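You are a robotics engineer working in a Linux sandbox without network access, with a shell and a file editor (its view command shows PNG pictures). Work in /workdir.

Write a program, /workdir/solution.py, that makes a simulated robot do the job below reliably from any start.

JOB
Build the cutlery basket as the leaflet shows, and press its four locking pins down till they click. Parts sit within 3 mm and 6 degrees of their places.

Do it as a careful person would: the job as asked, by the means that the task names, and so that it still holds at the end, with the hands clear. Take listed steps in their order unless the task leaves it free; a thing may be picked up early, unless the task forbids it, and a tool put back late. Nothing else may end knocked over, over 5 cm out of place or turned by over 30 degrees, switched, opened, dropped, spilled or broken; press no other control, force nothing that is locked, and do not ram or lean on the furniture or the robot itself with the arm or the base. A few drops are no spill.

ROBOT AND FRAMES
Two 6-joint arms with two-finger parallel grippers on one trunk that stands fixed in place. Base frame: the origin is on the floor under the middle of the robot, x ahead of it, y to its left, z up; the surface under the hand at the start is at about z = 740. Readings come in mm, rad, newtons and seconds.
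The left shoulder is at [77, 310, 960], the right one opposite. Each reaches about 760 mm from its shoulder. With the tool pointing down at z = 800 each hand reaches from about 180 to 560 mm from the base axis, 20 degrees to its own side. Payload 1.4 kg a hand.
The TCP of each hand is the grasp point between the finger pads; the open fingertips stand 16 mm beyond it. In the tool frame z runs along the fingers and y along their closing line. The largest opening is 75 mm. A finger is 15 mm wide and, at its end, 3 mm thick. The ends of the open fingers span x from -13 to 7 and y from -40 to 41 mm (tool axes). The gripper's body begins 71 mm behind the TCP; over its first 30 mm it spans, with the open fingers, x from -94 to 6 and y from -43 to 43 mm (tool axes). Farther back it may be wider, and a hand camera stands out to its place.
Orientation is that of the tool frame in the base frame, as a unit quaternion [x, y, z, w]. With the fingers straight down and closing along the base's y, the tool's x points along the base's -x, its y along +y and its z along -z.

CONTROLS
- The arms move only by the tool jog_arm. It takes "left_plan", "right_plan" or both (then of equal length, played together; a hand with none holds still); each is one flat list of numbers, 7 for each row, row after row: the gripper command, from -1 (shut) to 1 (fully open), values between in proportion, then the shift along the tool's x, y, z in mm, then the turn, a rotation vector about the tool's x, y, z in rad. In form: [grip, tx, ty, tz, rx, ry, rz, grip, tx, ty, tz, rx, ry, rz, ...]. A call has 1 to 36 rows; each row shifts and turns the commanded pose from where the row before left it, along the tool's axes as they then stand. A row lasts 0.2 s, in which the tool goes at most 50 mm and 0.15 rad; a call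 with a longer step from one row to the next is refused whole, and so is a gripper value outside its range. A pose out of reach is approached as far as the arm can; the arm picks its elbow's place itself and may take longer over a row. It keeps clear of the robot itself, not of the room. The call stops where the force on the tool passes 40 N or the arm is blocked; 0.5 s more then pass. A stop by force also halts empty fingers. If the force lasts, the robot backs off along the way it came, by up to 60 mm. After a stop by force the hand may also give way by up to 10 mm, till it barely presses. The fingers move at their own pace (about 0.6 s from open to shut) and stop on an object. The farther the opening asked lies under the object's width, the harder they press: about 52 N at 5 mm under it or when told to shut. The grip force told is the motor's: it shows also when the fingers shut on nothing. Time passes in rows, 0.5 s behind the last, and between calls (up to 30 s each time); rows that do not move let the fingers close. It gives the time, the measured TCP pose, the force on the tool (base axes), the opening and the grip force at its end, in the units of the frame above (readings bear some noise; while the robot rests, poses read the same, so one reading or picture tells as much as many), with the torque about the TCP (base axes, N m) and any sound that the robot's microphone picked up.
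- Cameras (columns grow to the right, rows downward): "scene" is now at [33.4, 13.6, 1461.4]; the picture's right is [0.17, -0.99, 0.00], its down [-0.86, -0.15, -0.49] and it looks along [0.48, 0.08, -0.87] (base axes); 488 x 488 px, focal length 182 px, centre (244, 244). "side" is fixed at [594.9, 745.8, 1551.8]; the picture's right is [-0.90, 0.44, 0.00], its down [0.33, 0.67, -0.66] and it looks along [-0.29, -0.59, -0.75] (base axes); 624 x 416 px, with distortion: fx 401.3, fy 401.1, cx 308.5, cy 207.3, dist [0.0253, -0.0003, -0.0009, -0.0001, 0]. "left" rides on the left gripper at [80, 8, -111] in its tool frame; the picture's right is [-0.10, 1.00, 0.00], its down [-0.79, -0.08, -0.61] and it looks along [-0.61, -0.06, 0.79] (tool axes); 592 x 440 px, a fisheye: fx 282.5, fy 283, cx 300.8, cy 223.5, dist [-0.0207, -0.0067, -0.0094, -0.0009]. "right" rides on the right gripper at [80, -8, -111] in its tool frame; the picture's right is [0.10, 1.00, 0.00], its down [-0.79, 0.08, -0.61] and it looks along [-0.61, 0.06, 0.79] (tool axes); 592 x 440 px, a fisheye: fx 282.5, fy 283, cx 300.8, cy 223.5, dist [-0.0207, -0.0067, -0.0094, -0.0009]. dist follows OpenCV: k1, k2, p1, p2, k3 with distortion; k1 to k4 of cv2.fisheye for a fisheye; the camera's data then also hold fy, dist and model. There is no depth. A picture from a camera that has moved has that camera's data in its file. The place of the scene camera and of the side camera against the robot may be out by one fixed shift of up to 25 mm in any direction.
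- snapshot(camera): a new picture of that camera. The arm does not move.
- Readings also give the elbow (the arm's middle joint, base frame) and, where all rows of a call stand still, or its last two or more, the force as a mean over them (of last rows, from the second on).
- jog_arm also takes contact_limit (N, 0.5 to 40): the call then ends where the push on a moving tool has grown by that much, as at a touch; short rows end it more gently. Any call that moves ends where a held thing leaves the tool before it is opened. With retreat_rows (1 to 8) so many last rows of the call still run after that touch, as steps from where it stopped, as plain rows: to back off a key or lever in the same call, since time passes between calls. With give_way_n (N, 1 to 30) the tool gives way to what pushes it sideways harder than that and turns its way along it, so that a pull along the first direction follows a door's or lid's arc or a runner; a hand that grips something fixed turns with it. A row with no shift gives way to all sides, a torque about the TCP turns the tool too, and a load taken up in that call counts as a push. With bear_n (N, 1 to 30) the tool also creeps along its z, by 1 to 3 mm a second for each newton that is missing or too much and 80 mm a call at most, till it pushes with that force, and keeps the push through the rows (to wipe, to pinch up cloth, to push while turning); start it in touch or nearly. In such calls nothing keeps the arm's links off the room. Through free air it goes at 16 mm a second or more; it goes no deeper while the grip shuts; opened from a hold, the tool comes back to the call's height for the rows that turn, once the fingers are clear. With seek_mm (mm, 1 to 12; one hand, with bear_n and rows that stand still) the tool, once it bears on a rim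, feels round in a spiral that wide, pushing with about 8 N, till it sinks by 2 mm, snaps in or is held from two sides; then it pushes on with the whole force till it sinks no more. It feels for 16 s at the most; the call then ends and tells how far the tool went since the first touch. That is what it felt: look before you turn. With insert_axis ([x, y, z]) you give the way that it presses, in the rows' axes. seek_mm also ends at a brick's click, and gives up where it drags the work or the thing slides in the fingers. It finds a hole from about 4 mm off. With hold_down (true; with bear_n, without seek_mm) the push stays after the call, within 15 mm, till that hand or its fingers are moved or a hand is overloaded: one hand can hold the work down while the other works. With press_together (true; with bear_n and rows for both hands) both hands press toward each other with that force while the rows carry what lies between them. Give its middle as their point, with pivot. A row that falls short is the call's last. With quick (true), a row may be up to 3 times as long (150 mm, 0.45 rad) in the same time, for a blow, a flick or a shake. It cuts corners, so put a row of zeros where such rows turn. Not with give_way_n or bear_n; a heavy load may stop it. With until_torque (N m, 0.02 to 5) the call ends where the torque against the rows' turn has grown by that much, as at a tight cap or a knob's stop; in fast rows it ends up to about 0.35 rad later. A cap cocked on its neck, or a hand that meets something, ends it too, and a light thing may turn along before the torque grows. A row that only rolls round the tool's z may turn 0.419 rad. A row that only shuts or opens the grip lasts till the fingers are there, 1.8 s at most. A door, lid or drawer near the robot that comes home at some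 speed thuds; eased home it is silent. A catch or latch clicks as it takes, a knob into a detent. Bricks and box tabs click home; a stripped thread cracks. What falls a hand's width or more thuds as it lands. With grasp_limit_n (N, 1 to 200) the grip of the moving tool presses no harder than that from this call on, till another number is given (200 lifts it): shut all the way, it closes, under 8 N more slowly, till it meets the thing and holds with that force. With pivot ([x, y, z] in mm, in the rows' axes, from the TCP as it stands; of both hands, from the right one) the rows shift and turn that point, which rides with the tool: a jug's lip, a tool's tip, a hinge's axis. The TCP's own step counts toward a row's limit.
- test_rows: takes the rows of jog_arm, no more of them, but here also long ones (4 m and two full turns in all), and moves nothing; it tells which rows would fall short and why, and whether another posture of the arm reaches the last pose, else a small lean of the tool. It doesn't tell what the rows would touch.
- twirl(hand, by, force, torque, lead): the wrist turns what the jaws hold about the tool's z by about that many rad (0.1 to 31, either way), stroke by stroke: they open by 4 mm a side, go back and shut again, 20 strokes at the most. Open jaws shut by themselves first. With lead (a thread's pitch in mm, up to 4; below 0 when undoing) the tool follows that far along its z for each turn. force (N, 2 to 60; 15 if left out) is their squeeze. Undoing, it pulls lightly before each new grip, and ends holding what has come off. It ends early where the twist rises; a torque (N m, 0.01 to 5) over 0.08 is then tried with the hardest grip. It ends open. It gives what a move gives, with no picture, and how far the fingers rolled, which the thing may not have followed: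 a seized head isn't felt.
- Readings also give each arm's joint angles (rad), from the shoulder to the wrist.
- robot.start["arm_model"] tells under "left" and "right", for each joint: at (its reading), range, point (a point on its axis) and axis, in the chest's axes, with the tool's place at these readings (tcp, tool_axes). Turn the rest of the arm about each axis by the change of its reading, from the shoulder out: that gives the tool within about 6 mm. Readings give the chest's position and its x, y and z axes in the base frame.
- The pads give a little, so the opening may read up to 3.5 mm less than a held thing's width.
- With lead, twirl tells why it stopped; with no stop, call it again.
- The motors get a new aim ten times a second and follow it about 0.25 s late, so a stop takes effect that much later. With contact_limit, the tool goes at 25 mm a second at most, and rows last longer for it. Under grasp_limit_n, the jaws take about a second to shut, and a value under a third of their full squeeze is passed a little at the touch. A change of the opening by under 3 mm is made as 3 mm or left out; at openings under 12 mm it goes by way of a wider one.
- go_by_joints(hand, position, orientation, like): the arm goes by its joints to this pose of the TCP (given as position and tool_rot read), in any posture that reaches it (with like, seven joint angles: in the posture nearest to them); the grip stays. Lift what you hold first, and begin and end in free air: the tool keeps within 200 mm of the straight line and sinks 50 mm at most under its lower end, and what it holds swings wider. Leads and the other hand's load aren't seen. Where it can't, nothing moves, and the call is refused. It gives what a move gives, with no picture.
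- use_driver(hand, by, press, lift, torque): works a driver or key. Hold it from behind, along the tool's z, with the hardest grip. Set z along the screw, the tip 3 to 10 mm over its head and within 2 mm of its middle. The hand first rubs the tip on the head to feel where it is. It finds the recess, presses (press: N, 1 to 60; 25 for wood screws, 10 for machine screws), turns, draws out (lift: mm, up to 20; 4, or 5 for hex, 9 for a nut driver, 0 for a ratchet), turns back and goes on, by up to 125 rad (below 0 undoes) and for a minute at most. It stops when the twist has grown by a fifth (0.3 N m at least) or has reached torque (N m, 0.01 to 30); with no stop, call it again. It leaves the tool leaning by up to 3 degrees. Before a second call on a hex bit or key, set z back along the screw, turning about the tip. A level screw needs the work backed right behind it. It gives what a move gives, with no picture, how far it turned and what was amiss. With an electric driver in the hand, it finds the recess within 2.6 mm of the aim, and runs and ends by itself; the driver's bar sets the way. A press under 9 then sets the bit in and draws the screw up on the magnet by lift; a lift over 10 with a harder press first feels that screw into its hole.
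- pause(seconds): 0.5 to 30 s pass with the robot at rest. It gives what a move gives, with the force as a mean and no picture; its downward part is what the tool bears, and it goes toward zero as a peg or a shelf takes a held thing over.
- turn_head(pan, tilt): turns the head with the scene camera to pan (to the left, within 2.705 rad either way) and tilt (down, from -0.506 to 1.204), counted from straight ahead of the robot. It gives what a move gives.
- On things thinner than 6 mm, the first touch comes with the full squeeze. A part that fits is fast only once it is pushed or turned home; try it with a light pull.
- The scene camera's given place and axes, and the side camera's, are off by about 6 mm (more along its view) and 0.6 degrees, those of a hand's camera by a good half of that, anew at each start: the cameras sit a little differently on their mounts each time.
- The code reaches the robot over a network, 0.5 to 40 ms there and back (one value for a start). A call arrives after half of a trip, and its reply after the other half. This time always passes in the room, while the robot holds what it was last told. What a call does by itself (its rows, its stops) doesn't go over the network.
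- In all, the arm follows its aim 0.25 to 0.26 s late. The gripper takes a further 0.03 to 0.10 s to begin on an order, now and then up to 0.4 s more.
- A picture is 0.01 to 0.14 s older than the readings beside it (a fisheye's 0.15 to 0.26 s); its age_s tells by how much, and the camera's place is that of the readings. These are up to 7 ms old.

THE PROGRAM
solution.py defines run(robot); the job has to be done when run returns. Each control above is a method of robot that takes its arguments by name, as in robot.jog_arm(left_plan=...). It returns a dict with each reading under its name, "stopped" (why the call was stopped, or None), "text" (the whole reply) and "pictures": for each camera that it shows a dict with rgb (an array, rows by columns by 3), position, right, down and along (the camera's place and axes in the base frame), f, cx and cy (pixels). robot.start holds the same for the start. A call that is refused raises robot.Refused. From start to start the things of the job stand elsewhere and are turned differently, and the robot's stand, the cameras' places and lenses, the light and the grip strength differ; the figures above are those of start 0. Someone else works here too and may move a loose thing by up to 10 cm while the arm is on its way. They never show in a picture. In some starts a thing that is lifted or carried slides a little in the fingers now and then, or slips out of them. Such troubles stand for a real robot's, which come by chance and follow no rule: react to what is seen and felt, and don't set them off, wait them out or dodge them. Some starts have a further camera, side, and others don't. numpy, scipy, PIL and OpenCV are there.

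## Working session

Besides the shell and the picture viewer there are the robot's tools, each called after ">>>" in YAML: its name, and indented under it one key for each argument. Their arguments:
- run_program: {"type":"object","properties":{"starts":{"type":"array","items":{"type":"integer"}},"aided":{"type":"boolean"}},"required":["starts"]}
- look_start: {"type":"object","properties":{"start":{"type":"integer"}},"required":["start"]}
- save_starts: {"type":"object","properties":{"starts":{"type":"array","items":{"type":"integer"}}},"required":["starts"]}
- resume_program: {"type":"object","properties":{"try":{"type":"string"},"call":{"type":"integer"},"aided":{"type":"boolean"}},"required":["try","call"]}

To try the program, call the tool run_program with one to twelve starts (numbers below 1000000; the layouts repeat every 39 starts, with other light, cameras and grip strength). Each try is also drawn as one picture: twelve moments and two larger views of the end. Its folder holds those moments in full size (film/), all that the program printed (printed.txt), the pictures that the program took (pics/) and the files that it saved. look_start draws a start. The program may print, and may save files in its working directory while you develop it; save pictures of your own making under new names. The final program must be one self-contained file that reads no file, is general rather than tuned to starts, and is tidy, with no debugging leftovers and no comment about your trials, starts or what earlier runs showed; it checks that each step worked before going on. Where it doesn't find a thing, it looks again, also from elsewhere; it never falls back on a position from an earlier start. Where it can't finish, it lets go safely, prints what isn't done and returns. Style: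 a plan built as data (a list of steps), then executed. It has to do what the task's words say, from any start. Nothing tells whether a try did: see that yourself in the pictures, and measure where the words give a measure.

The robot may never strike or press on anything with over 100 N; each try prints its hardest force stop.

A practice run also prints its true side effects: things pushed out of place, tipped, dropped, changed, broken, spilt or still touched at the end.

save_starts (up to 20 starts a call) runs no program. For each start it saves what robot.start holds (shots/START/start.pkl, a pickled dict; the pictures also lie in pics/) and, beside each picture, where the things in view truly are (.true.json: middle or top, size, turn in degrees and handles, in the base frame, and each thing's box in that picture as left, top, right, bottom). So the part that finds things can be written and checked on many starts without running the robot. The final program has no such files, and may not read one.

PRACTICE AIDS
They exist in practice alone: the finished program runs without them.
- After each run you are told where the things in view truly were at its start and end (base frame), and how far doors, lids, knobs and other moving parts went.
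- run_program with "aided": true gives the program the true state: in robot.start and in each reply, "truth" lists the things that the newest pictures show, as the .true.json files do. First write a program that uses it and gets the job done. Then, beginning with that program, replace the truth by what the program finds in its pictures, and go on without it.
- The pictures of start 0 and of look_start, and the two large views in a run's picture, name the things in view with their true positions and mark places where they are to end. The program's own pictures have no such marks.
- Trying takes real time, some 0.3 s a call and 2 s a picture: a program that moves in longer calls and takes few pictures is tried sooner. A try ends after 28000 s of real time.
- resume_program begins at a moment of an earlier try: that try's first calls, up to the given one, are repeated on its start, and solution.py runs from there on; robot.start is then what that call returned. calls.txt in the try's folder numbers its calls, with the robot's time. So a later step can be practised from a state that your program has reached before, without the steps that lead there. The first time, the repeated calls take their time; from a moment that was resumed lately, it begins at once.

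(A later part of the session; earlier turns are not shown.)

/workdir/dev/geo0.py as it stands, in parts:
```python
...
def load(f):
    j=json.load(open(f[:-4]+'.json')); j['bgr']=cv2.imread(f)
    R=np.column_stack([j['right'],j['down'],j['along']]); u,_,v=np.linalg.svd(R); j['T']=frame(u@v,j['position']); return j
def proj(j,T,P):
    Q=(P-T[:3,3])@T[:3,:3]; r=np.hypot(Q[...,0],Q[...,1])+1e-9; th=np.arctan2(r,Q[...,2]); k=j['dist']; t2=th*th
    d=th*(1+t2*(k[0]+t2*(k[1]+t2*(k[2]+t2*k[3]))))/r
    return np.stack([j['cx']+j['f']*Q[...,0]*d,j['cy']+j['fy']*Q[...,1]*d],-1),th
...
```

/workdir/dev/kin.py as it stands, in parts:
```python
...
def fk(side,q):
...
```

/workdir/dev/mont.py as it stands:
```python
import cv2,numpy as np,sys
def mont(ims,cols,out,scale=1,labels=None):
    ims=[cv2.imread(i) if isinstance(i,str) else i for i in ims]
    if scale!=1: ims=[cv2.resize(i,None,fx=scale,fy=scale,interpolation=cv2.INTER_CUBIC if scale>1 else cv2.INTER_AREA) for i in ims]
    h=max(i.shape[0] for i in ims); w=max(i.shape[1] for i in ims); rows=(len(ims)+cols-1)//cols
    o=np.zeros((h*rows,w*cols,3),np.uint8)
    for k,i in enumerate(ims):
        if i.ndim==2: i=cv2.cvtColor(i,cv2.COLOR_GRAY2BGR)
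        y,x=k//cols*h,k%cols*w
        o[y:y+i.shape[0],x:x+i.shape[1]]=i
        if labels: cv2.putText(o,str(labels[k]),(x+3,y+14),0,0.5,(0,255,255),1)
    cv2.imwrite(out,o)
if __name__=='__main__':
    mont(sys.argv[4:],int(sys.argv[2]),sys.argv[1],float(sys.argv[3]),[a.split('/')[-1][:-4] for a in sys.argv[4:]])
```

View /workdir/pics/a.png

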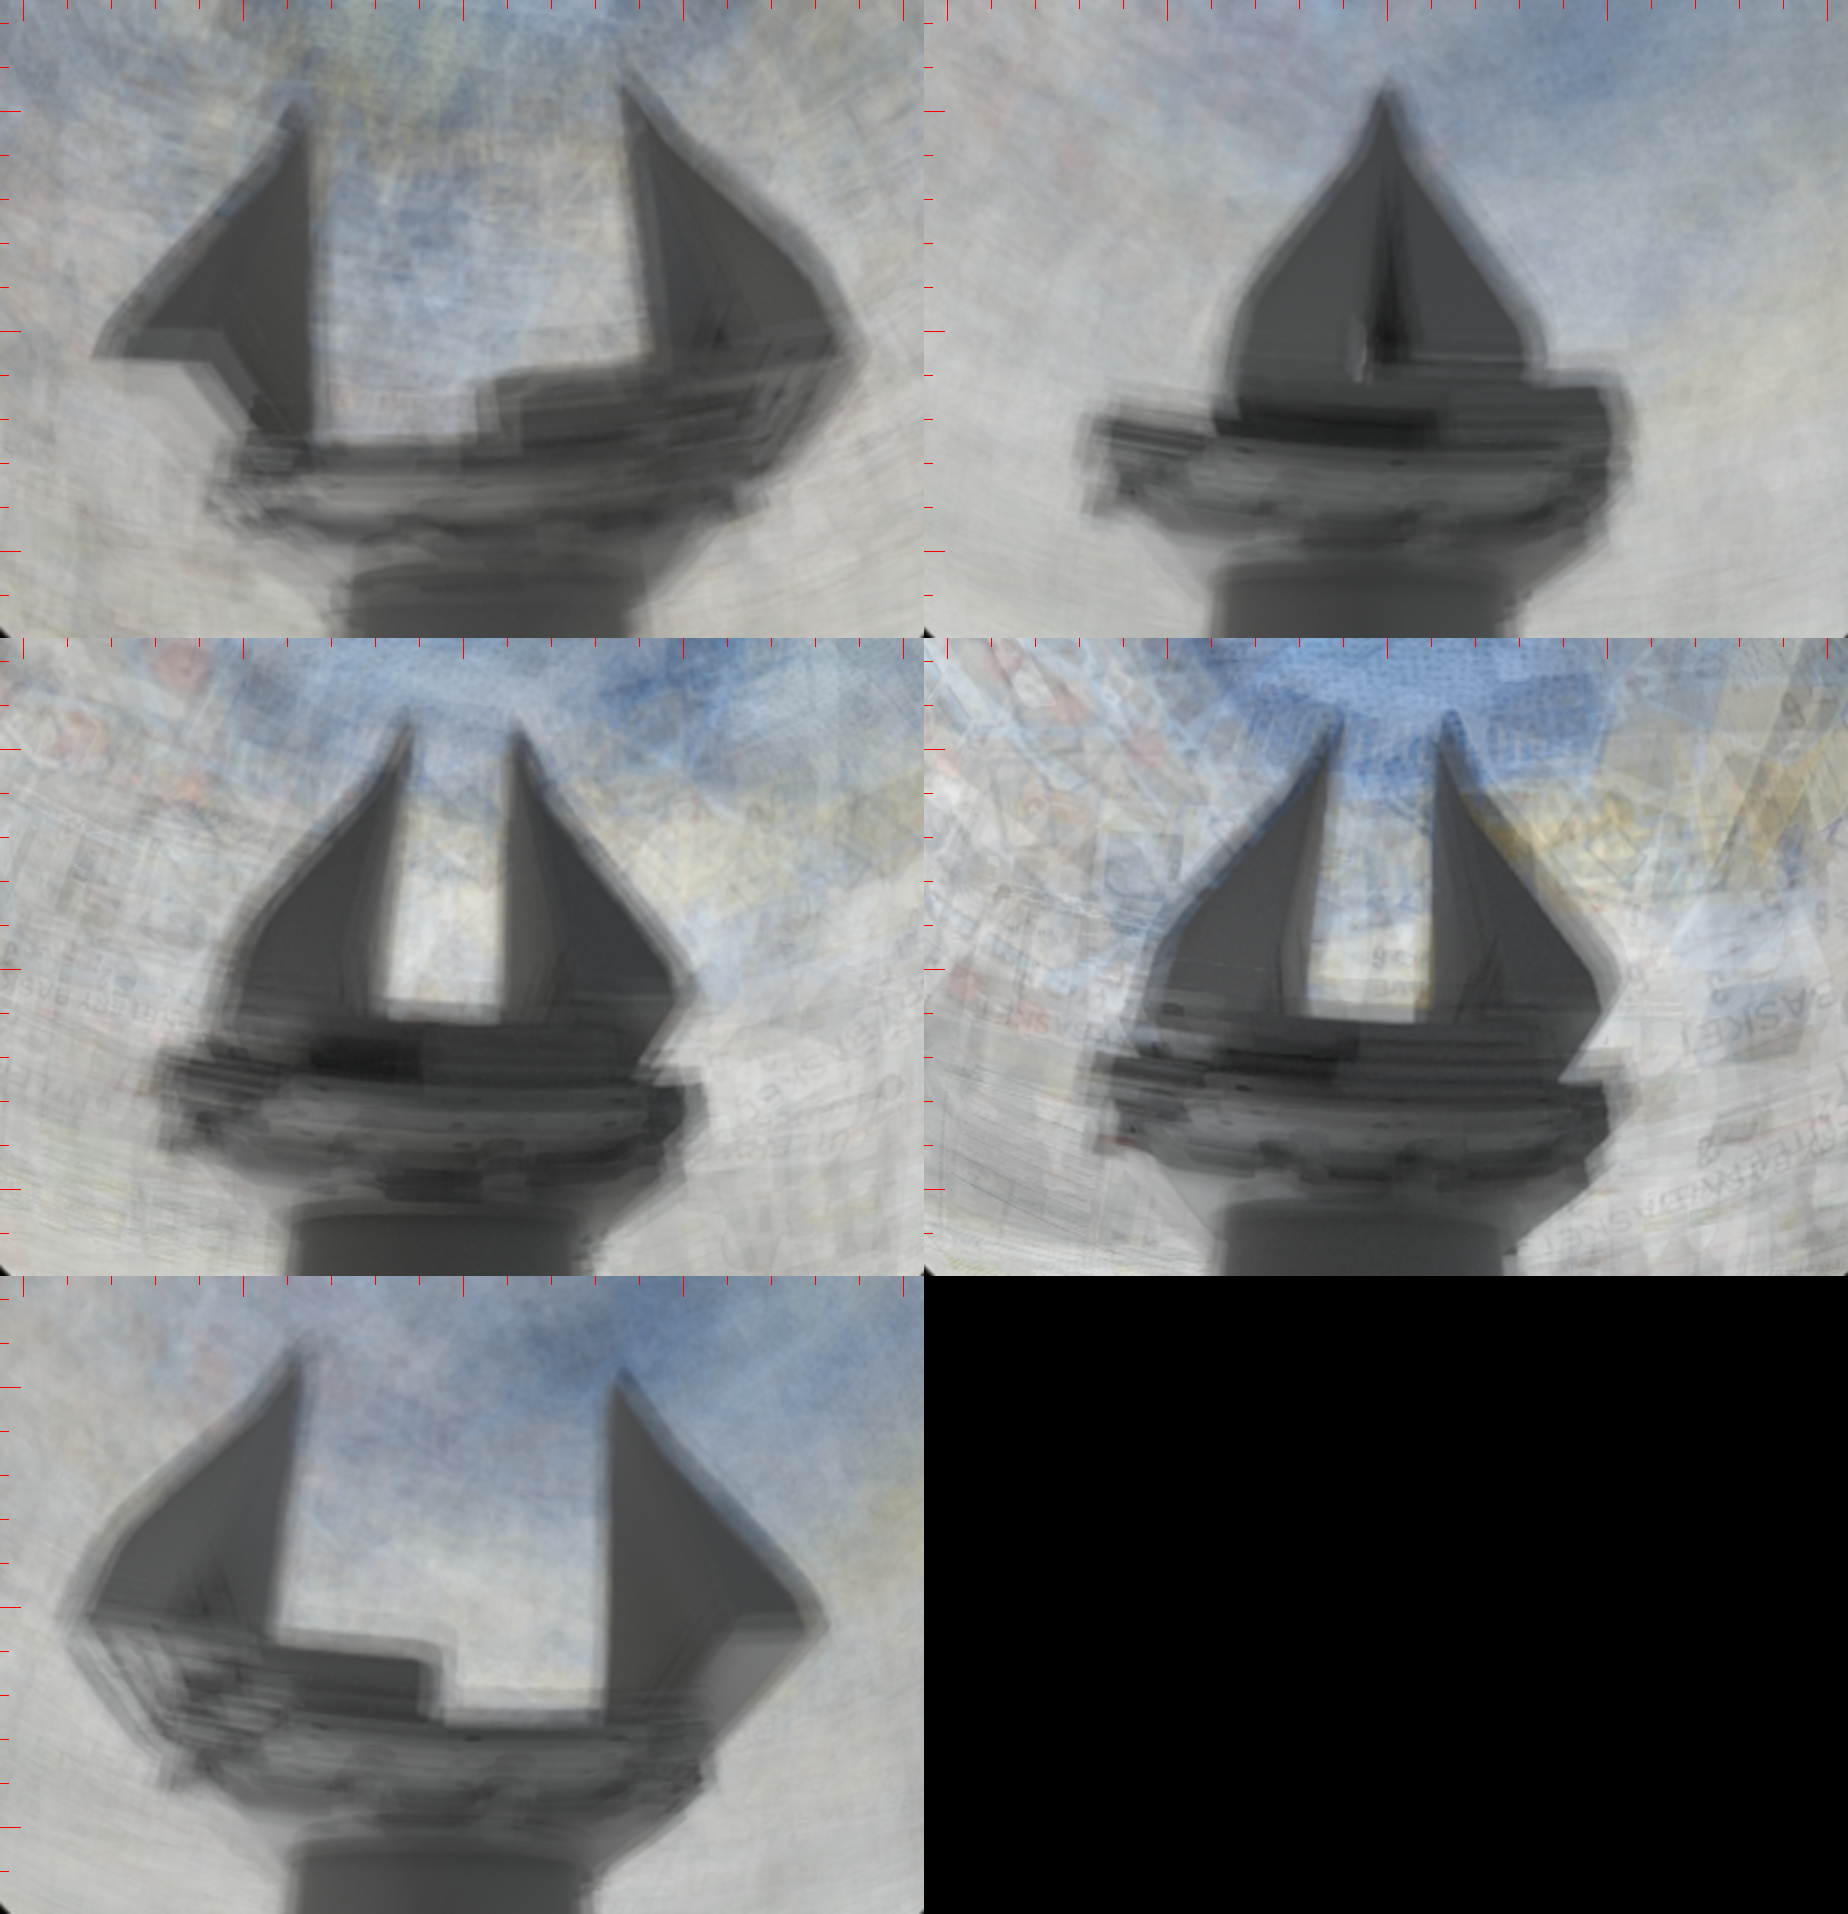

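```bash
mkdir -p /workdir/src; cd /workdir/src; cat > a_base.py <<'E'
"""Builds the cutlery basket: dividers, corner posts, top rail and locking pins.

The arms' readings are only roughly true, so everything is measured with the hand
cameras.  A Kalman filter holds the poses of all things, of the parts in the fingers and
the errors of both arms, and fits the things' edges to every picture.  Lengths are in mm.
"""
import itertools
from dataclasses import dataclass

import cv2
import numpy as np
from scipy.spatial.transform import Rotation

TABLE = 740.0
X, Y, Z = np.eye(3)
DEG = np.pi / 180


class Trouble(Exception):
    """A step did not work out."""


# ---------------------------------------------------------------- poses

def rot(vector):
    vector = np.array(vector, float)
    return Rotation.from_rotvec(vector.reshape(-1, 3)).as_matrix().reshape(vector.shape + (3,))


def rotvec(matrix):
    return Rotation.from_matrix(np.array(matrix)).as_rotvec()


def frame(axes=np.eye(3), origin=(0, 0, 0)):
    axes, origin = np.asarray(axes, float), np.asarray(origin, float)
    pose = np.zeros(np.broadcast_shapes(axes.shape[:-2], origin.shape[:-1]) + (4, 4))
    pose[..., :3, :3], pose[..., :3, 3], pose[..., 3, 3] = axes, origin, 1
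    return pose


def at(x=0.0, y=0.0, z=0.0, yaw=0.0):
    return frame(rot(Z * yaw), (x, y, z))


def turned(vector):
    return frame(rot(vector))


def moved(pose, step):
    return frame(origin=step) @ pose


def inverse(pose):
    return np.linalg.inv(pose)


def apply(pose, points):
    return np.asarray(points, float) @ np.swapaxes(pose[..., :3, :3], -1, -2) + (
        pose[..., None, :3, 3] if pose.ndim > 2 else pose[:3, 3])


def yaw_of(pose):
    return np.arctan2(pose[1, 0], pose[0, 0])


def wrap(angle, period=2 * np.pi):
    return (angle + period / 2) % period - period / 2


def norm(vectors):
    return np.linalg.norm(vectors, axis=-1)


def unit(vectors):
    vectors = np.asarray(vectors, float)
    return vectors / (norm(vectors)[..., None] + 1e-12)


def dot(a, b):
    return (a * b).sum(-1)


def angle_between(a, b):
    return np.arccos(np.clip(dot(unit(a), unit(b)), -1, 1))


def along(axis, origin=(0, 0, 0)):
    """Frames whose z is the given axis."""
    axis = unit(axis)
    side = unit(np.cross(np.where(abs(axis[..., 2:]) > 0.9, -X, Z), axis))
    return frame(np.stack([np.cross(side, axis), side, axis], -1), origin)


def adjoint(pose):
    """Turns a small motion in a frame's own axes into one about the base's origin."""
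    axes, origin = pose[:3, :3], pose[:3, 3]
    return np.block([[axes, np.cross(origin, axes.T).T], [np.zeros((3, 3)), axes]])


def between(a, b, shares):
    shares = np.asarray(shares, float)[:, None]
    turn = rotvec(a[:3, :3].T @ b[:3, :3])
    return frame(a[:3, :3] @ rot(shares * turn), a[:3, 3] + shares * (b[:3, 3] - a[:3, 3]))


def combos(*lists):
    return np.array(list(itertools.product(*lists)), float)


# ---------------------------------------------------------------- kinematics

MIRROR = np.diag([1.0, -1.0, 1.0, 1.0])
SHOULDER = np.array([60.0, -300.0, 960.1])
SHOULDER_OUT, UPPER_ARM, WRIST, HAND, TCP_OFFSET = 20.0, 264.0, 74.0, 166.3, 44.0
FOREARM, FOREARM_BEND = np.hypot(245, 60), np.arctan2(60, 245)
JOINT_LOW = np.array([-2.583, -1.536, 0.40, -1.536, 0.035, -2.059])
JOINT_HIGH = np.array([3.019, 2.059, 3.054, 1.536, 3.107, 2.059])


def sided(side, pose):
    """The left arm is the mirror image of the right one."""
    return MIRROR @ pose @ MIRROR if side == "left" else pose


def wrist_axes(swing, pitch, lean):
    out = np.stack([np.cos(swing), np.sin(swing), 0 * swing], -1)
    across = np.cross(Z, out)
    ahead = np.sin(pitch)[..., None] * out + np.cos(pitch)[..., None] * Z
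    hinge = np.cross(across, ahead)
    sin, cos = np.sin(lean)[..., None], np.cos(lean)[..., None]
    return out, across, ahead, np.stack([hinge, sin * across - cos * ahead, sin * ahead + cos * across], -1)


def chain(side, q):
    """The tool's pose, and a point and the axis of each joint."""
    q = np.moveaxis(np.asarray(q, float), -1, 0)
    out, across, ahead, axes = wrist_axes(q[0], q[1] + q[2] + q[3], q[4])

    def link(length, angle):
        return length * (np.sin(angle)[..., None] * out + np.cos(angle)[..., None] * Z)

    shoulder = SHOULDER + SHOULDER_OUT * out
    elbow = shoulder + link(UPPER_ARM, q[1])
    wrist = elbow + link(FOREARM, q[1] + q[2] - FOREARM_BEND)
    centre = wrist + WRIST * ahead
    tool = axes @ rot(q[5][..., None] * Z)
    pose = frame(tool, centre + HAND * tool[..., 2] + TCP_OFFSET * tool[..., 0])
    points = np.stack([SHOULDER + 0 * out, shoulder, elbow, wrist, centre, centre], -2)
    hinges = np.stack([Z + 0 * out, across, across, across, axes[..., 0], axes[..., 2]], -2)
    if side == "left":
        points, hinges = points * [1, -1, 1], hinges * [-1, 1, -1]
    return sided(side, pose), points, hinges


def forward(side, q):
    return chain(side, q)[0]


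def joint_motions(side, q):
    """The motion about the base's origin that each joint gives (6 by 6)."""
    _, points, hinges = chain(side, q)
    return np.hstack([np.cross(points, hinges), hinges]).T


def solve_joints(side, pose):
    """Joint angles for tool poses, and how far (rad) they keep from the joints' ends."""
    pose = sided(side, pose)
    tool_x, tool_z = pose[..., :3, 0], pose[..., :3, 2]
    centre = pose[..., :3, 3] - HAND * tool_z - TCP_OFFSET * tool_x - SHOULDER
    swing = np.arctan2(centre[..., 1], centre[..., 0])
    out = np.stack([np.cos(swing), np.sin(swing), 0 * swing], -1)
    pitch = np.arctan2(dot(tool_z, out), tool_z[..., 2]) % (2 * np.pi)
    lean = np.arccos(np.clip(dot(tool_z, np.cross(Z, out)), -1, 1))
    axes = wrist_axes(swing, pitch, lean)[3]
    roll = np.arctan2(dot(tool_x, axes[..., 1]), dot(tool_x, axes[..., 0]))
    reach = dot(centre, out) - SHOULDER_OUT - WRIST * np.sin(pitch)
    rise = centre[..., 2] - WRIST * np.cos(pitch)
    cos = (reach ** 2 + rise ** 2 - UPPER_ARM ** 2 - FOREARM ** 2) / (2 * UPPER_ARM * FOREARM)
    bend = np.arccos(np.clip(cos, -1, 1))
    lift = np.arctan2(reach, rise) - np.arctan2(FOREARM * np.sin(bend), UPPER_ARM + FOREARM * np.cos(bend))
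    elbow = bend + FOREARM_BEND
    q = np.stack([swing, lift, elbow, pitch - lift - elbow, lean, roll], -1)
    return q, np.minimum(q - JOINT_LOW, JOINT_HIGH - q).min(-1) - np.maximum(cos - 1, 0)


def gravity_loads(side, q):
    """The weight's torque on each joint, in rough units (kg m)."""
    pose, points, hinges = chain(side, q)
    elbow, wrist, centre = (points[..., i, :] for i in (2, 3, 4))
    masses = [(2, 1.3, (points[..., 1, :] + elbow) / 2), (3, 1.0, (elbow + wrist) / 2), (4, 0.45, (wrist + centre) / 2),
              (6, 0.8, centre + 60 * pose[..., :3, 2] + 8 * pose[..., :3, 0])]
    loads = np.zeros(np.shape(q))
    for joints, mass, place in masses:
        torque = dot(np.cross(place[..., None, :] - points, -Z), hinges)
        loads[..., :joints] += mass / 1000 * torque[..., :joints]
    return loads


E
cat > b_models.py <<'E'
# ---------------------------------------------------------------- the things' shapes

BLUE, YELLOW, RED, WHITE, GREY, STEEL, DARK = range(7)

BASKET_HALF, BASKET_HIGH, WALL, FLOOR = np.array([140.0, 105.0]), 70.0, 5.5, 4.0
CORNERS = combos((-126, 126), (-91, 91))
LONG_SLOTS, SHORT_SLOTS = (-33.2, 33.2), (-67.25, 0.0, 67.25)
DIVIDER_HIGH, DIVIDER_THICK = 76.0, 4.0
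RAIL_HIGH, RAIL_BAR = 14.0, 15.0
POST_LONG, POST_RADIUS, SPIGOT_RADIUS, BORE_RADIUS = 71.0, 11.5, 7.5, 4.5
POST_FOOT, POST_HEAD = 12.0, 13.0
PIN_LONG, PIN_RADIUS, HEAD_RADIUS, HEAD_HIGH = 98.0, 3.5, 12.0, 16.0
TRAY_HALF, TRAY_FLOOR, TRAY_RIM = np.array([170.0, 135.0]), 4.0, 11.0
RACK_HALF, RACK_HOLES = np.array([93.0, 18.0]), (-75.0, -25.0, 25.0, 75.0)
POST_RACK_Y, POST_RACK_HIGH, PIN_RACK_Y, PIN_RACK_HIGH = 27.5, 21.0, -27.5, 44.0
CLIP_ROWS = (-90.0, -45.0, 0.0, 45.0, 90.0)
LEAFLET_WIDE, LEAFLET_HIGH, LEAFLET_LEAN = 420.0, 297.0, 35 * DEG


class Shape:
    """Boxes and upright cylinders that fill a thing, and points on its edges.

    An edge point holds its place, its tangent, the normals of the two faces that meet
    there, its colour, and whether it also shows where it is no outline (the first face
    is then the brighter one)."""

    def __init__(self, colour):
        self.colour = colour
        self.solids = np.zeros((0, 8))
        self.edges = np.zeros((0, 14))
        self.barrels = []

    def solid(self, low, high, round_=False, colour=None):
        low, high = np.minimum(low, high), np.maximum(low, high)
        row = [*(low + high) / 2, *(high - low) / 2, round_, self.colour if colour is None else colour]
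        self.solids = np.vstack([self.solids, row])

    def _add(self, places, tangents, first, second, colour, crease):
        columns = np.broadcast_arrays(places, tangents, first, second)
        tags = np.tile([self.colour if colour is None else colour, crease], (len(places), 1))
        self.edges = np.vstack([self.edges, np.hstack([*columns, tags])])

    def line(self, a, b, first, second, step=5.0, colour=None, crease=False):
        a, b = np.array(a, float), np.array(b, float)
        count = max(1, round(norm(b - a) / step))
        shares = (np.arange(count) + 0.5)[:, None] / count
        self._add(a + shares * (b - a), unit(b - a), first, second, colour, crease)

    def ring(self, centre, radius, first=Z, hole=False, count=16, colour=None, crease=False):
        angles = np.arange(count) * 2 * np.pi / count
        out = np.stack([np.cos(angles), np.sin(angles), 0 * angles], -1)
        self._add(centre + radius * out, np.cross(Z, out), first, -out if hole else out, colour, crease)

    def oblong(self, centre, half, first=Z, hole=False, cut=(5, 5), **look):
        for sign, (out, run, k) in itertools.product((-1, 1), ((X, Y, 0), (Y, X, 1))):
            middle, reach = centre + sign * half[k] * out, (half[1 - k] - cut[k]) * run
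            self.line(middle - reach, middle + reach, first, out * (-sign if hole else sign), **look)

    def barrel(self, low, high, radius, xy=(0, 0), colour=None, step=4.0, fill=True):
        colour = self.colour if colour is None else colour
        count = max(1, round((high - low - 2) / step))
        heights = low + 1 + (np.arange(count) + 0.5) / count * (high - low - 2)
        self.barrels += [(*xy, z, radius, colour) for z in heights]
        if fill:
            self.solid((xy[0] - radius, xy[1] - radius, low), (xy[0] + radius, xy[1] + radius, high), True, colour)

    def outline(self, eye):
        """The edge points that show from a place, each with the way out of its face."""
        place, tangent, first, second = (self.edges[:, i:i + 3] for i in (0, 3, 6, 9))
        sight = unit(eye - place)
        a, b = dot(first, sight), dot(second, sight)
        crease = self.edges[:, 13] > 0
        shows = np.where(crease, a > 0.12, (a * b < 0) | ((np.minimum(a, b) < 0.03) & (np.maximum(a, b) > 0)))
        out = np.where((a > b)[:, None] | crease[:, None], second, first)
        rows = np.hstack([place, tangent, out, self.edges[:, 12:13], (crease & (b > 0))[:, None]])[shows]
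        if self.barrels:
            barrels = np.array(self.barrels)
            away = (eye - barrels[:, :3]) * [1, 1, 0]
            cos = np.minimum(barrels[:, 3] / (norm(away) + 1e-9), 1)[:, None]
            for sign in (-1, 1):
                out = cos * unit(away) + sign * np.sqrt(1 - cos ** 2) * np.cross(Z, unit(away))
                sides = np.hstack([barrels[:, :3] + barrels[:, 3:4] * out, Z + 0 * out, out, barrels[:, 4:], 0 * cos])
                rows = np.vstack([rows, sides[cos[:, 0] < 0.9]])
        return rows


def frame_shape(high, wall):
    """What basket and rail share: four walls, and corner blocks with a hole in each."""
    shape = Shape(BLUE)
    x, y = BASKET_HALF
    for sign in (-1, 1):
        shape.solid((-112, sign * (y - wall), 0), (112, sign * y, high))
        shape.solid((sign * (x - wall), -77, 0), (sign * x, 77, high))
    shape.oblong(high * Z, BASKET_HALF, crease=True)
    shape.oblong(high * Z, BASKET_HALF - wall, hole=True, cut=(30 - wall, 30 - wall), crease=True)
    for corner in CORNERS:
        sx, sy = np.sign(corner)
        shape.solid((*corner - 14, 0), (*corner + 14, high))
        shape.ring((*corner, high), 8.0, hole=True, crease=True)
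        shape.line((sx * 112, sy * 81, high), (sx * 112, sy * (y - wall - 1), high), Z, -sx * X, 4, crease=True)
        shape.line((sx * 116, sy * 77, high), (sx * (x - wall - 1), sy * 77, high), Z, -sy * Y, 4, crease=True)
    return shape


def basket_shape():
    shape = frame_shape(BASKET_HIGH, WALL)
    shape.solid((*-BASKET_HALF, 0), (*BASKET_HALF, FLOOR))
    shape.oblong(0 * Z, BASKET_HALF, -Z, step=10)
    for corner in CORNERS:
        shape.barrel(0, BASKET_HIGH, 5, np.sign(corner) * (BASKET_HALF - 5), step=6, fill=False)
    return shape


def divider_shape(length, colour, notches):
    shape = Shape(colour)
    half, thick = length / 2, DIVIDER_THICK / 2
    shape.solid((-half, -thick, 0), (half, thick, DIVIDER_HIGH))
    ends = [-half, *(x + side * 5 for x in notches for side in (-1, 1)), half]
    for sign in (-1, 1):
        for a, b in zip(ends[::2], ends[1::2]):
            shape.line((a + 2, sign * thick, DIVIDER_HIGH), (b - 2, sign * thick, DIVIDER_HIGH), Z, sign * Y, 6)
        shape.line((-half + 4, sign * thick, 0), (half - 4, sign * thick, 0), -Z, sign * Y, 10)
        for end in (-1, 1):
            shape.line((end * half, sign * thick, 4), (end * half, sign * thick, DIVIDER_HIGH - 2), end * X, sign * Y, 4)
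        shape.line((sign * half, -1.2, DIVIDER_HIGH), (sign * half, 1.2, DIVIDER_HIGH), Z, sign * X, 0.6)
    return shape


def post_shape():
    """The origin is at the middle."""
    shape = Shape(GREY)
    end = POST_LONG / 2
    shape.barrel(POST_FOOT - end, end - POST_HEAD, POST_RADIUS, step=3)
    for sign, spigot in ((-1, POST_FOOT), (1, POST_HEAD)):
        shape.barrel(*sorted((sign * (end - spigot), sign * (end - 2))), SPIGOT_RADIUS, step=2.5, fill=False)
        shape.solid((-SPIGOT_RADIUS, -SPIGOT_RADIUS, 0), (SPIGOT_RADIUS, SPIGOT_RADIUS, sign * (end - 1)), True)
        shape.ring(sign * (end - spigot) * Z, POST_RADIUS, sign * Z, count=20)
        shape.ring(sign * (end - 1) * Z, SPIGOT_RADIUS - 0.6, sign * Z)
        shape.ring(sign * end * Z, BORE_RADIUS, sign * Z, hole=True, count=12, crease=True)
    return shape


def pin_shape():
    """The origin is at the tip."""
    shape = Shape(RED)
    neck = PIN_LONG - HEAD_HIGH
    shape.barrel(2, neck, PIN_RADIUS, colour=STEEL, step=3)
    shape.barrel(neck, PIN_LONG - 2, HEAD_RADIUS, step=2.5)
    shape.ring(neck * Z, HEAD_RADIUS, -Z, count=28)
    shape.ring((PIN_LONG - 2) * Z, HEAD_RADIUS, count=28)
    shape.ring(0.7 * Z, PIN_RADIUS - 0.7, -Z, count=12, colour=STEEL)
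    return shape


def tray_shape(racks):
    shape = Shape(DARK)
    x, y = TRAY_HALF
    shape.solid((-x, -y, 0), (x, y, TRAY_FLOOR))
    for sign in (-1, 1):
        shape.solid((-x, sign * (y - 4), 0), (x, sign * y, TRAY_RIM))
        shape.solid((sign * (x - 4), -y, 0), (sign * x, y, TRAY_RIM))
    shape.oblong(TRAY_RIM * Z, TRAY_HALF, cut=(20, 20), step=12)
    for y, high, hole in racks:
        shape.solid((-RACK_HALF[0], y - RACK_HALF[1], 0), (RACK_HALF[0], y + RACK_HALF[1], high), colour=WHITE)
        shape.oblong(np.array([0, y, high]), RACK_HALF, colour=WHITE, crease=True)
        for x in RACK_HOLES:
            shape.ring((x, y, high), hole, hole=True, count=12, colour=WHITE, crease=True)
    return shape


def leaflet_shape():
    """The origin is at the middle of the lower edge; z runs up the sheet, x into it."""
    shape = Shape(WHITE)
    half = LEAFLET_WIDE / 2
    shape.solid((0, -half, 0), (30, half, LEAFLET_HIGH))
    for z, out in ((0, -Z), (LEAFLET_HIGH, Z)):
        shape.line((0, -half, z), (0, half, z), -X, out, 8, crease=True)
    for sign in (-1, 1):
        shape.line((0, sign * half, 0), (0, sign * half, LEAFLET_HIGH), -X, sign * Y, 8, crease=True)
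    return shape


SHAPES = {
    "basket": basket_shape(),
    "rail": frame_shape(RAIL_HIGH, RAIL_BAR),
    "long divider": divider_shape(266, YELLOW, SHORT_SLOTS),
    "short divider": divider_shape(196, WHITE, ()),
    "post": post_shape(),
    "pin": pin_shape(),
    "rail tray": tray_shape([(POST_RACK_Y, POST_RACK_HIGH, 8.5), (PIN_RACK_Y, PIN_RACK_HIGH, 4.5)]),
    "divider tray": tray_shape([]),
    "leaflet": leaflet_shape(),
}

# The right hand in tool axes.  A finger's y counts outward from its pad.
CAMERA_MOUNT = frame(rot(rotvec([[0.0975, -0.787, -0.6092], [0.9952, 0.077, 0.0598], [0.0, -0.6121, 0.7908]])),
                     (80.2, -7.9, -111.1))
FINGER_BACK = {-1: [(3, 1, 16), (5, 6, -2), (-5, 22, -45), (-8, 24, -62)], 1: [(3, 1, 16), (5, 6, -2), (-5, 22, -45), (-8, 24, -62)]}
FINGER_PAD = {-1: [(0, 0, 16), (-50, 0, -45)], 1: [(0, 0, 16), (-50, 0, -45)]}


E
cd ..; cat > dev/build.sh <<'E'
#!/bin/bash
cd /workdir; cat src/[a-z]_*.py > dev/sol.py; cp dev/sol.py solution.py; for f in "$@"; do cat $f >> solution.py; done
E
chmod +x dev/build.sh; dev/build.sh; cd dev; cat > t_kin.py <<'E'
from sol import *
import kin
np.set_printoptions(precision=3,suppress=True,linewidth=200)
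for s in('right','left'):
    q=np.array([[.3,.5,1.5,.9,1.9,.7],[-.3,.2,1.1,1.2,1.2,-1.7]])
    T=forward(s,q); print(abs(T[1]-kin.fk(s,q[1])).max(),solve_joints(s,T),gravity_loads(s,q))
    J=joint_motions(s,q[0]); 
    print(max(abs((lambda D:np.r_[D[:3,3],rotvec(D[:3,:3])])(forward(s,q[0]+1e-6*np.eye(6)[i])@inverse(T[0]))/1e-6-J[:,i]).max() for i in range(6)))
# triangulate the finger from the mean pictures
import geo0,json
from scipy.optimize import least_squares
j=json.load(open('/workdir/start0/pics/000_right.json'))
obs={'-0':(-1,(225.9,182.2),(299,186.8)),'-1':(-1,(208.6,210.9),(289.5,213)),'-2':(-1,(144,261),(238,275)),'-3':(-1,(122,302),(228,313)),'+0':(1,(371.3,191.3),(301,186.8)),'+1':(1,(391.8,222),(311,215)),'+2':(1,(457.7,288),(360,288)),'+3':(1,(464.5,308.6),(369,311))}
for k,(s,a,b) in obs.items():
    f=lambda v:np.r_[geo0.proj(j,CAMERA_MOUNT,np.array([v[0],s*(v[1]+37.5),v[2]]))[0]-a,geo0.proj(j,CAMERA_MOUNT,np.array([v[0],s*v[1],v[2]]))[0]-b]
    r=least_squares(f,[0,5,0]); print(k,r.x,r.fun)
for s,a in((-1,(214.5,313)),(1,(364,345)),(1,(366,260))):
    r=least_squares(lambda v:geo0.proj(j,CAMERA_MOUNT,np.array([v[0],s*37.5,v[1]]))[0]-a,[0,0]); print(s,r.x)
E
python3 t_kin.py
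```

```text
5.684341886080802e-14 (array([[ 0.3,  0.5,  1.5,  0.9,  1.9,  0.7],
       [-0.3,  0.2,  1.1,  1.2,  1.2, -1.7]]), array([0.636, 0.336])) [[ 0.     0.825  0.458  0.025 -0.011  0.001]
 [ 0.     0.611  0.459  0.074  0.009  0.004]]
0.0005958033562762921
5.684341886080802e-14 (array([[ 0.3,  0.5,  1.5,  0.9,  1.9,  0.7],
       [-0.3,  0.2,  1.1,  1.2,  1.2, -1.7]]), array([0.636, 0.336])) [[ 0.     0.825  0.458  0.025 -0.011  0.001]
 [ 0.     0.611  0.459  0.074  0.009  0.004]]
0.0005958033562762921
-0 [ 8.17  1.76 12.24] [ 0.02 -0.33 -0.03  0.32]
-1 [ 5.    5.73 -7.86] [ 0.15 -2.02 -0.15  1.97]
-2 [  5.79  22.64 -45.93] [-0.2   1.38  0.12 -1.29]
-3 [  7.38  22.96 -64.96] [ 0.76 -3.39 -0.36  3.09]
+0 [ 7.63 -0.63 14.8 ] [-0.13  1.15  0.09 -1.11]
+1 [  8.85   3.54 -11.99] [ 0.01 -0.12 -0.01  0.12]
+2 [ 14.69  16.98 -56.37] [ 0.    0.03  0.   -0.02]
+3 [ 10.46  20.18 -62.39] [-0.05 -0.61 -0.    0.53]
-1 [-31.44 -39.52]
1 [-47.55 -43.73]
1 [-22.37  -5.62]
```

```bash
cd /workdir; ls; ls src dev runs; cat src/a_base.py
```

```text
dev
pics
runs
shots
solution.py
src
start0
tr.py
tr2.py
dev:
Ts.pkl
Ts2.pkl
Ts3.pkl
build.sh
ex0.py
ex1.py
ex2.py
exlib.py
fing0.py
geo0.py
geo1.py
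geo2.py
kin.py
mont.py
sol.py
t_kin.py

runs:
003_start0
005_start0
006_start1
006_start10
006_start12
006_start18
006_start2
006_start24
006_start28
006_start34
006_start4
006_start5
006_start6
006_start9

src:
a_base.py
b_models.py
"""Builds the cutlery basket: dividers, corner posts, top rail and locking pins.

The arms' readings are only roughly true, so everything is measured with the hand
cameras.  A Kalman filter holds the poses of all things, of the parts in the fingers and
the errors of both arms, and fits the things' edges to every picture.  Lengths are in mm.
"""
import itertools
from dataclasses import dataclass

import cv2
import numpy as np
from scipy.spatial.transform import Rotation

TABLE = 740.0
X, Y, Z = np.eye(3)
DEG = np.pi / 180


class Trouble(Exception):
    """A step did not work out."""


# ---------------------------------------------------------------- poses

def rot(vector):
    vector = np.array(vector, float)
    return Rotation.from_rotvec(vector.reshape(-1, 3)).as_matrix().reshape(vector.shape + (3,))


def rotvec(matrix):
    return Rotation.from_matrix(np.array(matrix)).as_rotvec()


def frame(axes=np.eye(3), origin=(0, 0, 0)):
    axes, origin = np.asarray(axes, float), np.asarray(origin, float)
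    pose = np.zeros(np.broadcast_shapes(axes.shape[:-2], origin.shape[:-1]) + (4, 4))
    pose[..., :3, :3], pose[..., :3, 3], pose[..., 3, 3] = axes, origin, 1
    return pose


def at(x=0.0, y=0.0, z=0.0, yaw=0.0):
    return frame(rot(Z * yaw), (x, y, z))


def turned(vector):
    return frame(rot(vector))


def moved(pose, step):
    return frame(origin=step) @ pose


def inverse(pose):
    return np.linalg.inv(pose)


def apply(pose, points):
    return np.asarray(points, float) @ np.swapaxes(pose[..., :3, :3], -1, -2) + (
        pose[..., None, :3, 3] if pose.ndim > 2 else pose[:3, 3])


def yaw_of(pose):
    return np.arctan2(pose[1, 0], pose[0, 0])


def wrap(angle, period=2 * np.pi):
    return (angle + period / 2) % period - period / 2


def norm(vectors):
    return np.linalg.norm(vectors, axis=-1)


def unit(vectors):
    vectors = np.asarray(vectors, float)
    return vectors / (norm(vectors)[..., None] + 1e-12)


def dot(a, b):
    return (a * b).sum(-1)


def angle_between(a, b):
    return np.arccos(np.clip(dot(unit(a), unit(b)), -1, 1))


def along(axis, origin=(0, 0, 0)):
    """Frames whose z is the given axis."""
    axis = unit(axis)
    side = unit(np.cross(np.where(abs(axis[..., 2:]) > 0.9, -X, Z), axis))
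    return frame(np.stack([np.cross(side, axis), side, axis], -1), origin)


def adjoint(pose):
    """Turns a small motion in a frame's own axes into one about the base's origin."""
    axes, origin = pose[:3, :3], pose[:3, 3]
    return np.block([[axes, np.cross(origin, axes.T).T], [np.zeros((3, 3)), axes]])


def between(a, b, shares):
    shares = np.asarray(shares, float)[:, None]
    turn = rotvec(a[:3, :3].T @ b[:3, :3])
    return frame(a[:3, :3] @ rot(shares * turn), a[:3, 3] + shares * (b[:3, 3] - a[:3, 3]))


def combos(*lists):
    return np.array(list(itertools.product(*lists)), float)


# ---------------------------------------------------------------- kinematics

MIRROR = np.diag([1.0, -1.0, 1.0, 1.0])
SHOULDER = np.array([60.0, -300.0, 960.1])
SHOULDER_OUT, UPPER_ARM, WRIST, HAND, TCP_OFFSET = 20.0, 264.0, 74.0, 166.3, 44.0
FOREARM, FOREARM_BEND = np.hypot(245, 60), np.arctan2(60, 245)
JOINT_LOW = np.array([-2.583, -1.536, 0.40, -1.536, 0.035, -2.059])
JOINT_HIGH = np.array([3.019, 2.059, 3.054, 1.536, 3.107, 2.059])


def sided(side, pose):
    """The left arm is the mirror image of the right one."""
    return MIRROR @ pose @ MIRROR if side == "left" else pose


def wrist_axes(swing, pitch, lean):
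    out = np.stack([np.cos(swing), np.sin(swing), 0 * swing], -1)
    across = np.cross(Z, out)
    ahead = np.sin(pitch)[..., None] * out + np.cos(pitch)[..., None] * Z
    hinge = np.cross(across, ahead)
    sin, cos = np.sin(lean)[..., None], np.cos(lean)[..., None]
    return out, across, ahead, np.stack([hinge, sin * across - cos * ahead, sin * ahead + cos * across], -1)


def chain(side, q):
    """The tool's pose, and a point and the axis of each joint."""
    q = np.moveaxis(np.asarray(q, float), -1, 0)
    out, across, ahead, axes = wrist_axes(q[0], q[1] + q[2] + q[3], q[4])

    def link(length, angle):
        return length * (np.sin(angle)[..., None] * out + np.cos(angle)[..., None] * Z)

    shoulder = SHOULDER + SHOULDER_OUT * out
    elbow = shoulder + link(UPPER_ARM, q[1])
    wrist = elbow + link(FOREARM, q[1] + q[2] - FOREARM_BEND)
    centre = wrist + WRIST * ahead
    tool = axes @ rot(q[5][..., None] * Z)
    pose = frame(tool, centre + HAND * tool[..., 2] + TCP_OFFSET * tool[..., 0])
    points = np.stack([SHOULDER + 0 * out, shoulder, elbow, wrist, centre, centre], -2)
    hinges = np.stack([Z + 0 * out, across, across, across, axes[..., 0], axes[..., 2]], -2)
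    if side == "left":
        points, hinges = points * [1, -1, 1], hinges * [-1, 1, -1]
    return sided(side, pose), points, hinges


def forward(side, q):
    return chain(side, q)[0]


def joint_motions(side, q):
    """The motion about the base's origin that each joint gives (6 by 6)."""
    _, points, hinges = chain(side, q)
    return np.hstack([np.cross(points, hinges), hinges]).T


def solve_joints(side, pose):
    """Joint angles for tool poses, and how far (rad) they keep from the joints' ends."""
    pose = sided(side, pose)
    tool_x, tool_z = pose[..., :3, 0], pose[..., :3, 2]
    centre = pose[..., :3, 3] - HAND * tool_z - TCP_OFFSET * tool_x - SHOULDER
    swing = np.arctan2(centre[..., 1], centre[..., 0])
    out = np.stack([np.cos(swing), np.sin(swing), 0 * swing], -1)
    pitch = np.arctan2(dot(tool_z, out), tool_z[..., 2]) % (2 * np.pi)
    lean = np.arccos(np.clip(dot(tool_z, np.cross(Z, out)), -1, 1))
    axes = wrist_axes(swing, pitch, lean)[3]
    roll = np.arctan2(dot(tool_x, axes[..., 1]), dot(tool_x, axes[..., 0]))
    reach = dot(centre, out) - SHOULDER_OUT - WRIST * np.sin(pitch)
    rise = centre[..., 2] - WRIST * np.cos(pitch)
    cos = (reach ** 2 + rise ** 2 - UPPER_ARM ** 2 - FOREARM ** 2) / (2 * UPPER_ARM * FOREARM)
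    bend = np.arccos(np.clip(cos, -1, 1))
    lift = np.arctan2(reach, rise) - np.arctan2(FOREARM * np.sin(bend), UPPER_ARM + FOREARM * np.cos(bend))
    elbow = bend + FOREARM_BEND
    q = np.stack([swing, lift, elbow, pitch - lift - elbow, lean, roll], -1)
    return q, np.minimum(q - JOINT_LOW, JOINT_HIGH - q).min(-1) - np.maximum(cos - 1, 0)


def gravity_loads(side, q):
    """The weight's torque on each joint, in rough units (kg m)."""
    pose, points, hinges = chain(side, q)
    elbow, wrist, centre = (points[..., i, :] for i in (2, 3, 4))
    masses = [(2, 1.3, (points[..., 1, :] + elbow) / 2), (3, 1.0, (elbow + wrist) / 2), (4, 0.45, (wrist + centre) / 2),
              (6, 0.8, centre + 60 * pose[..., :3, 2] + 8 * pose[..., :3, 0])]
    loads = np.zeros(np.shape(q))
    for joints, mass, place in masses:
        torque = dot(np.cross(place[..., None, :] - points, -Z), hinges)
        loads[..., :joints] += mass / 1000 * torque[..., :joints]
    return loads
```

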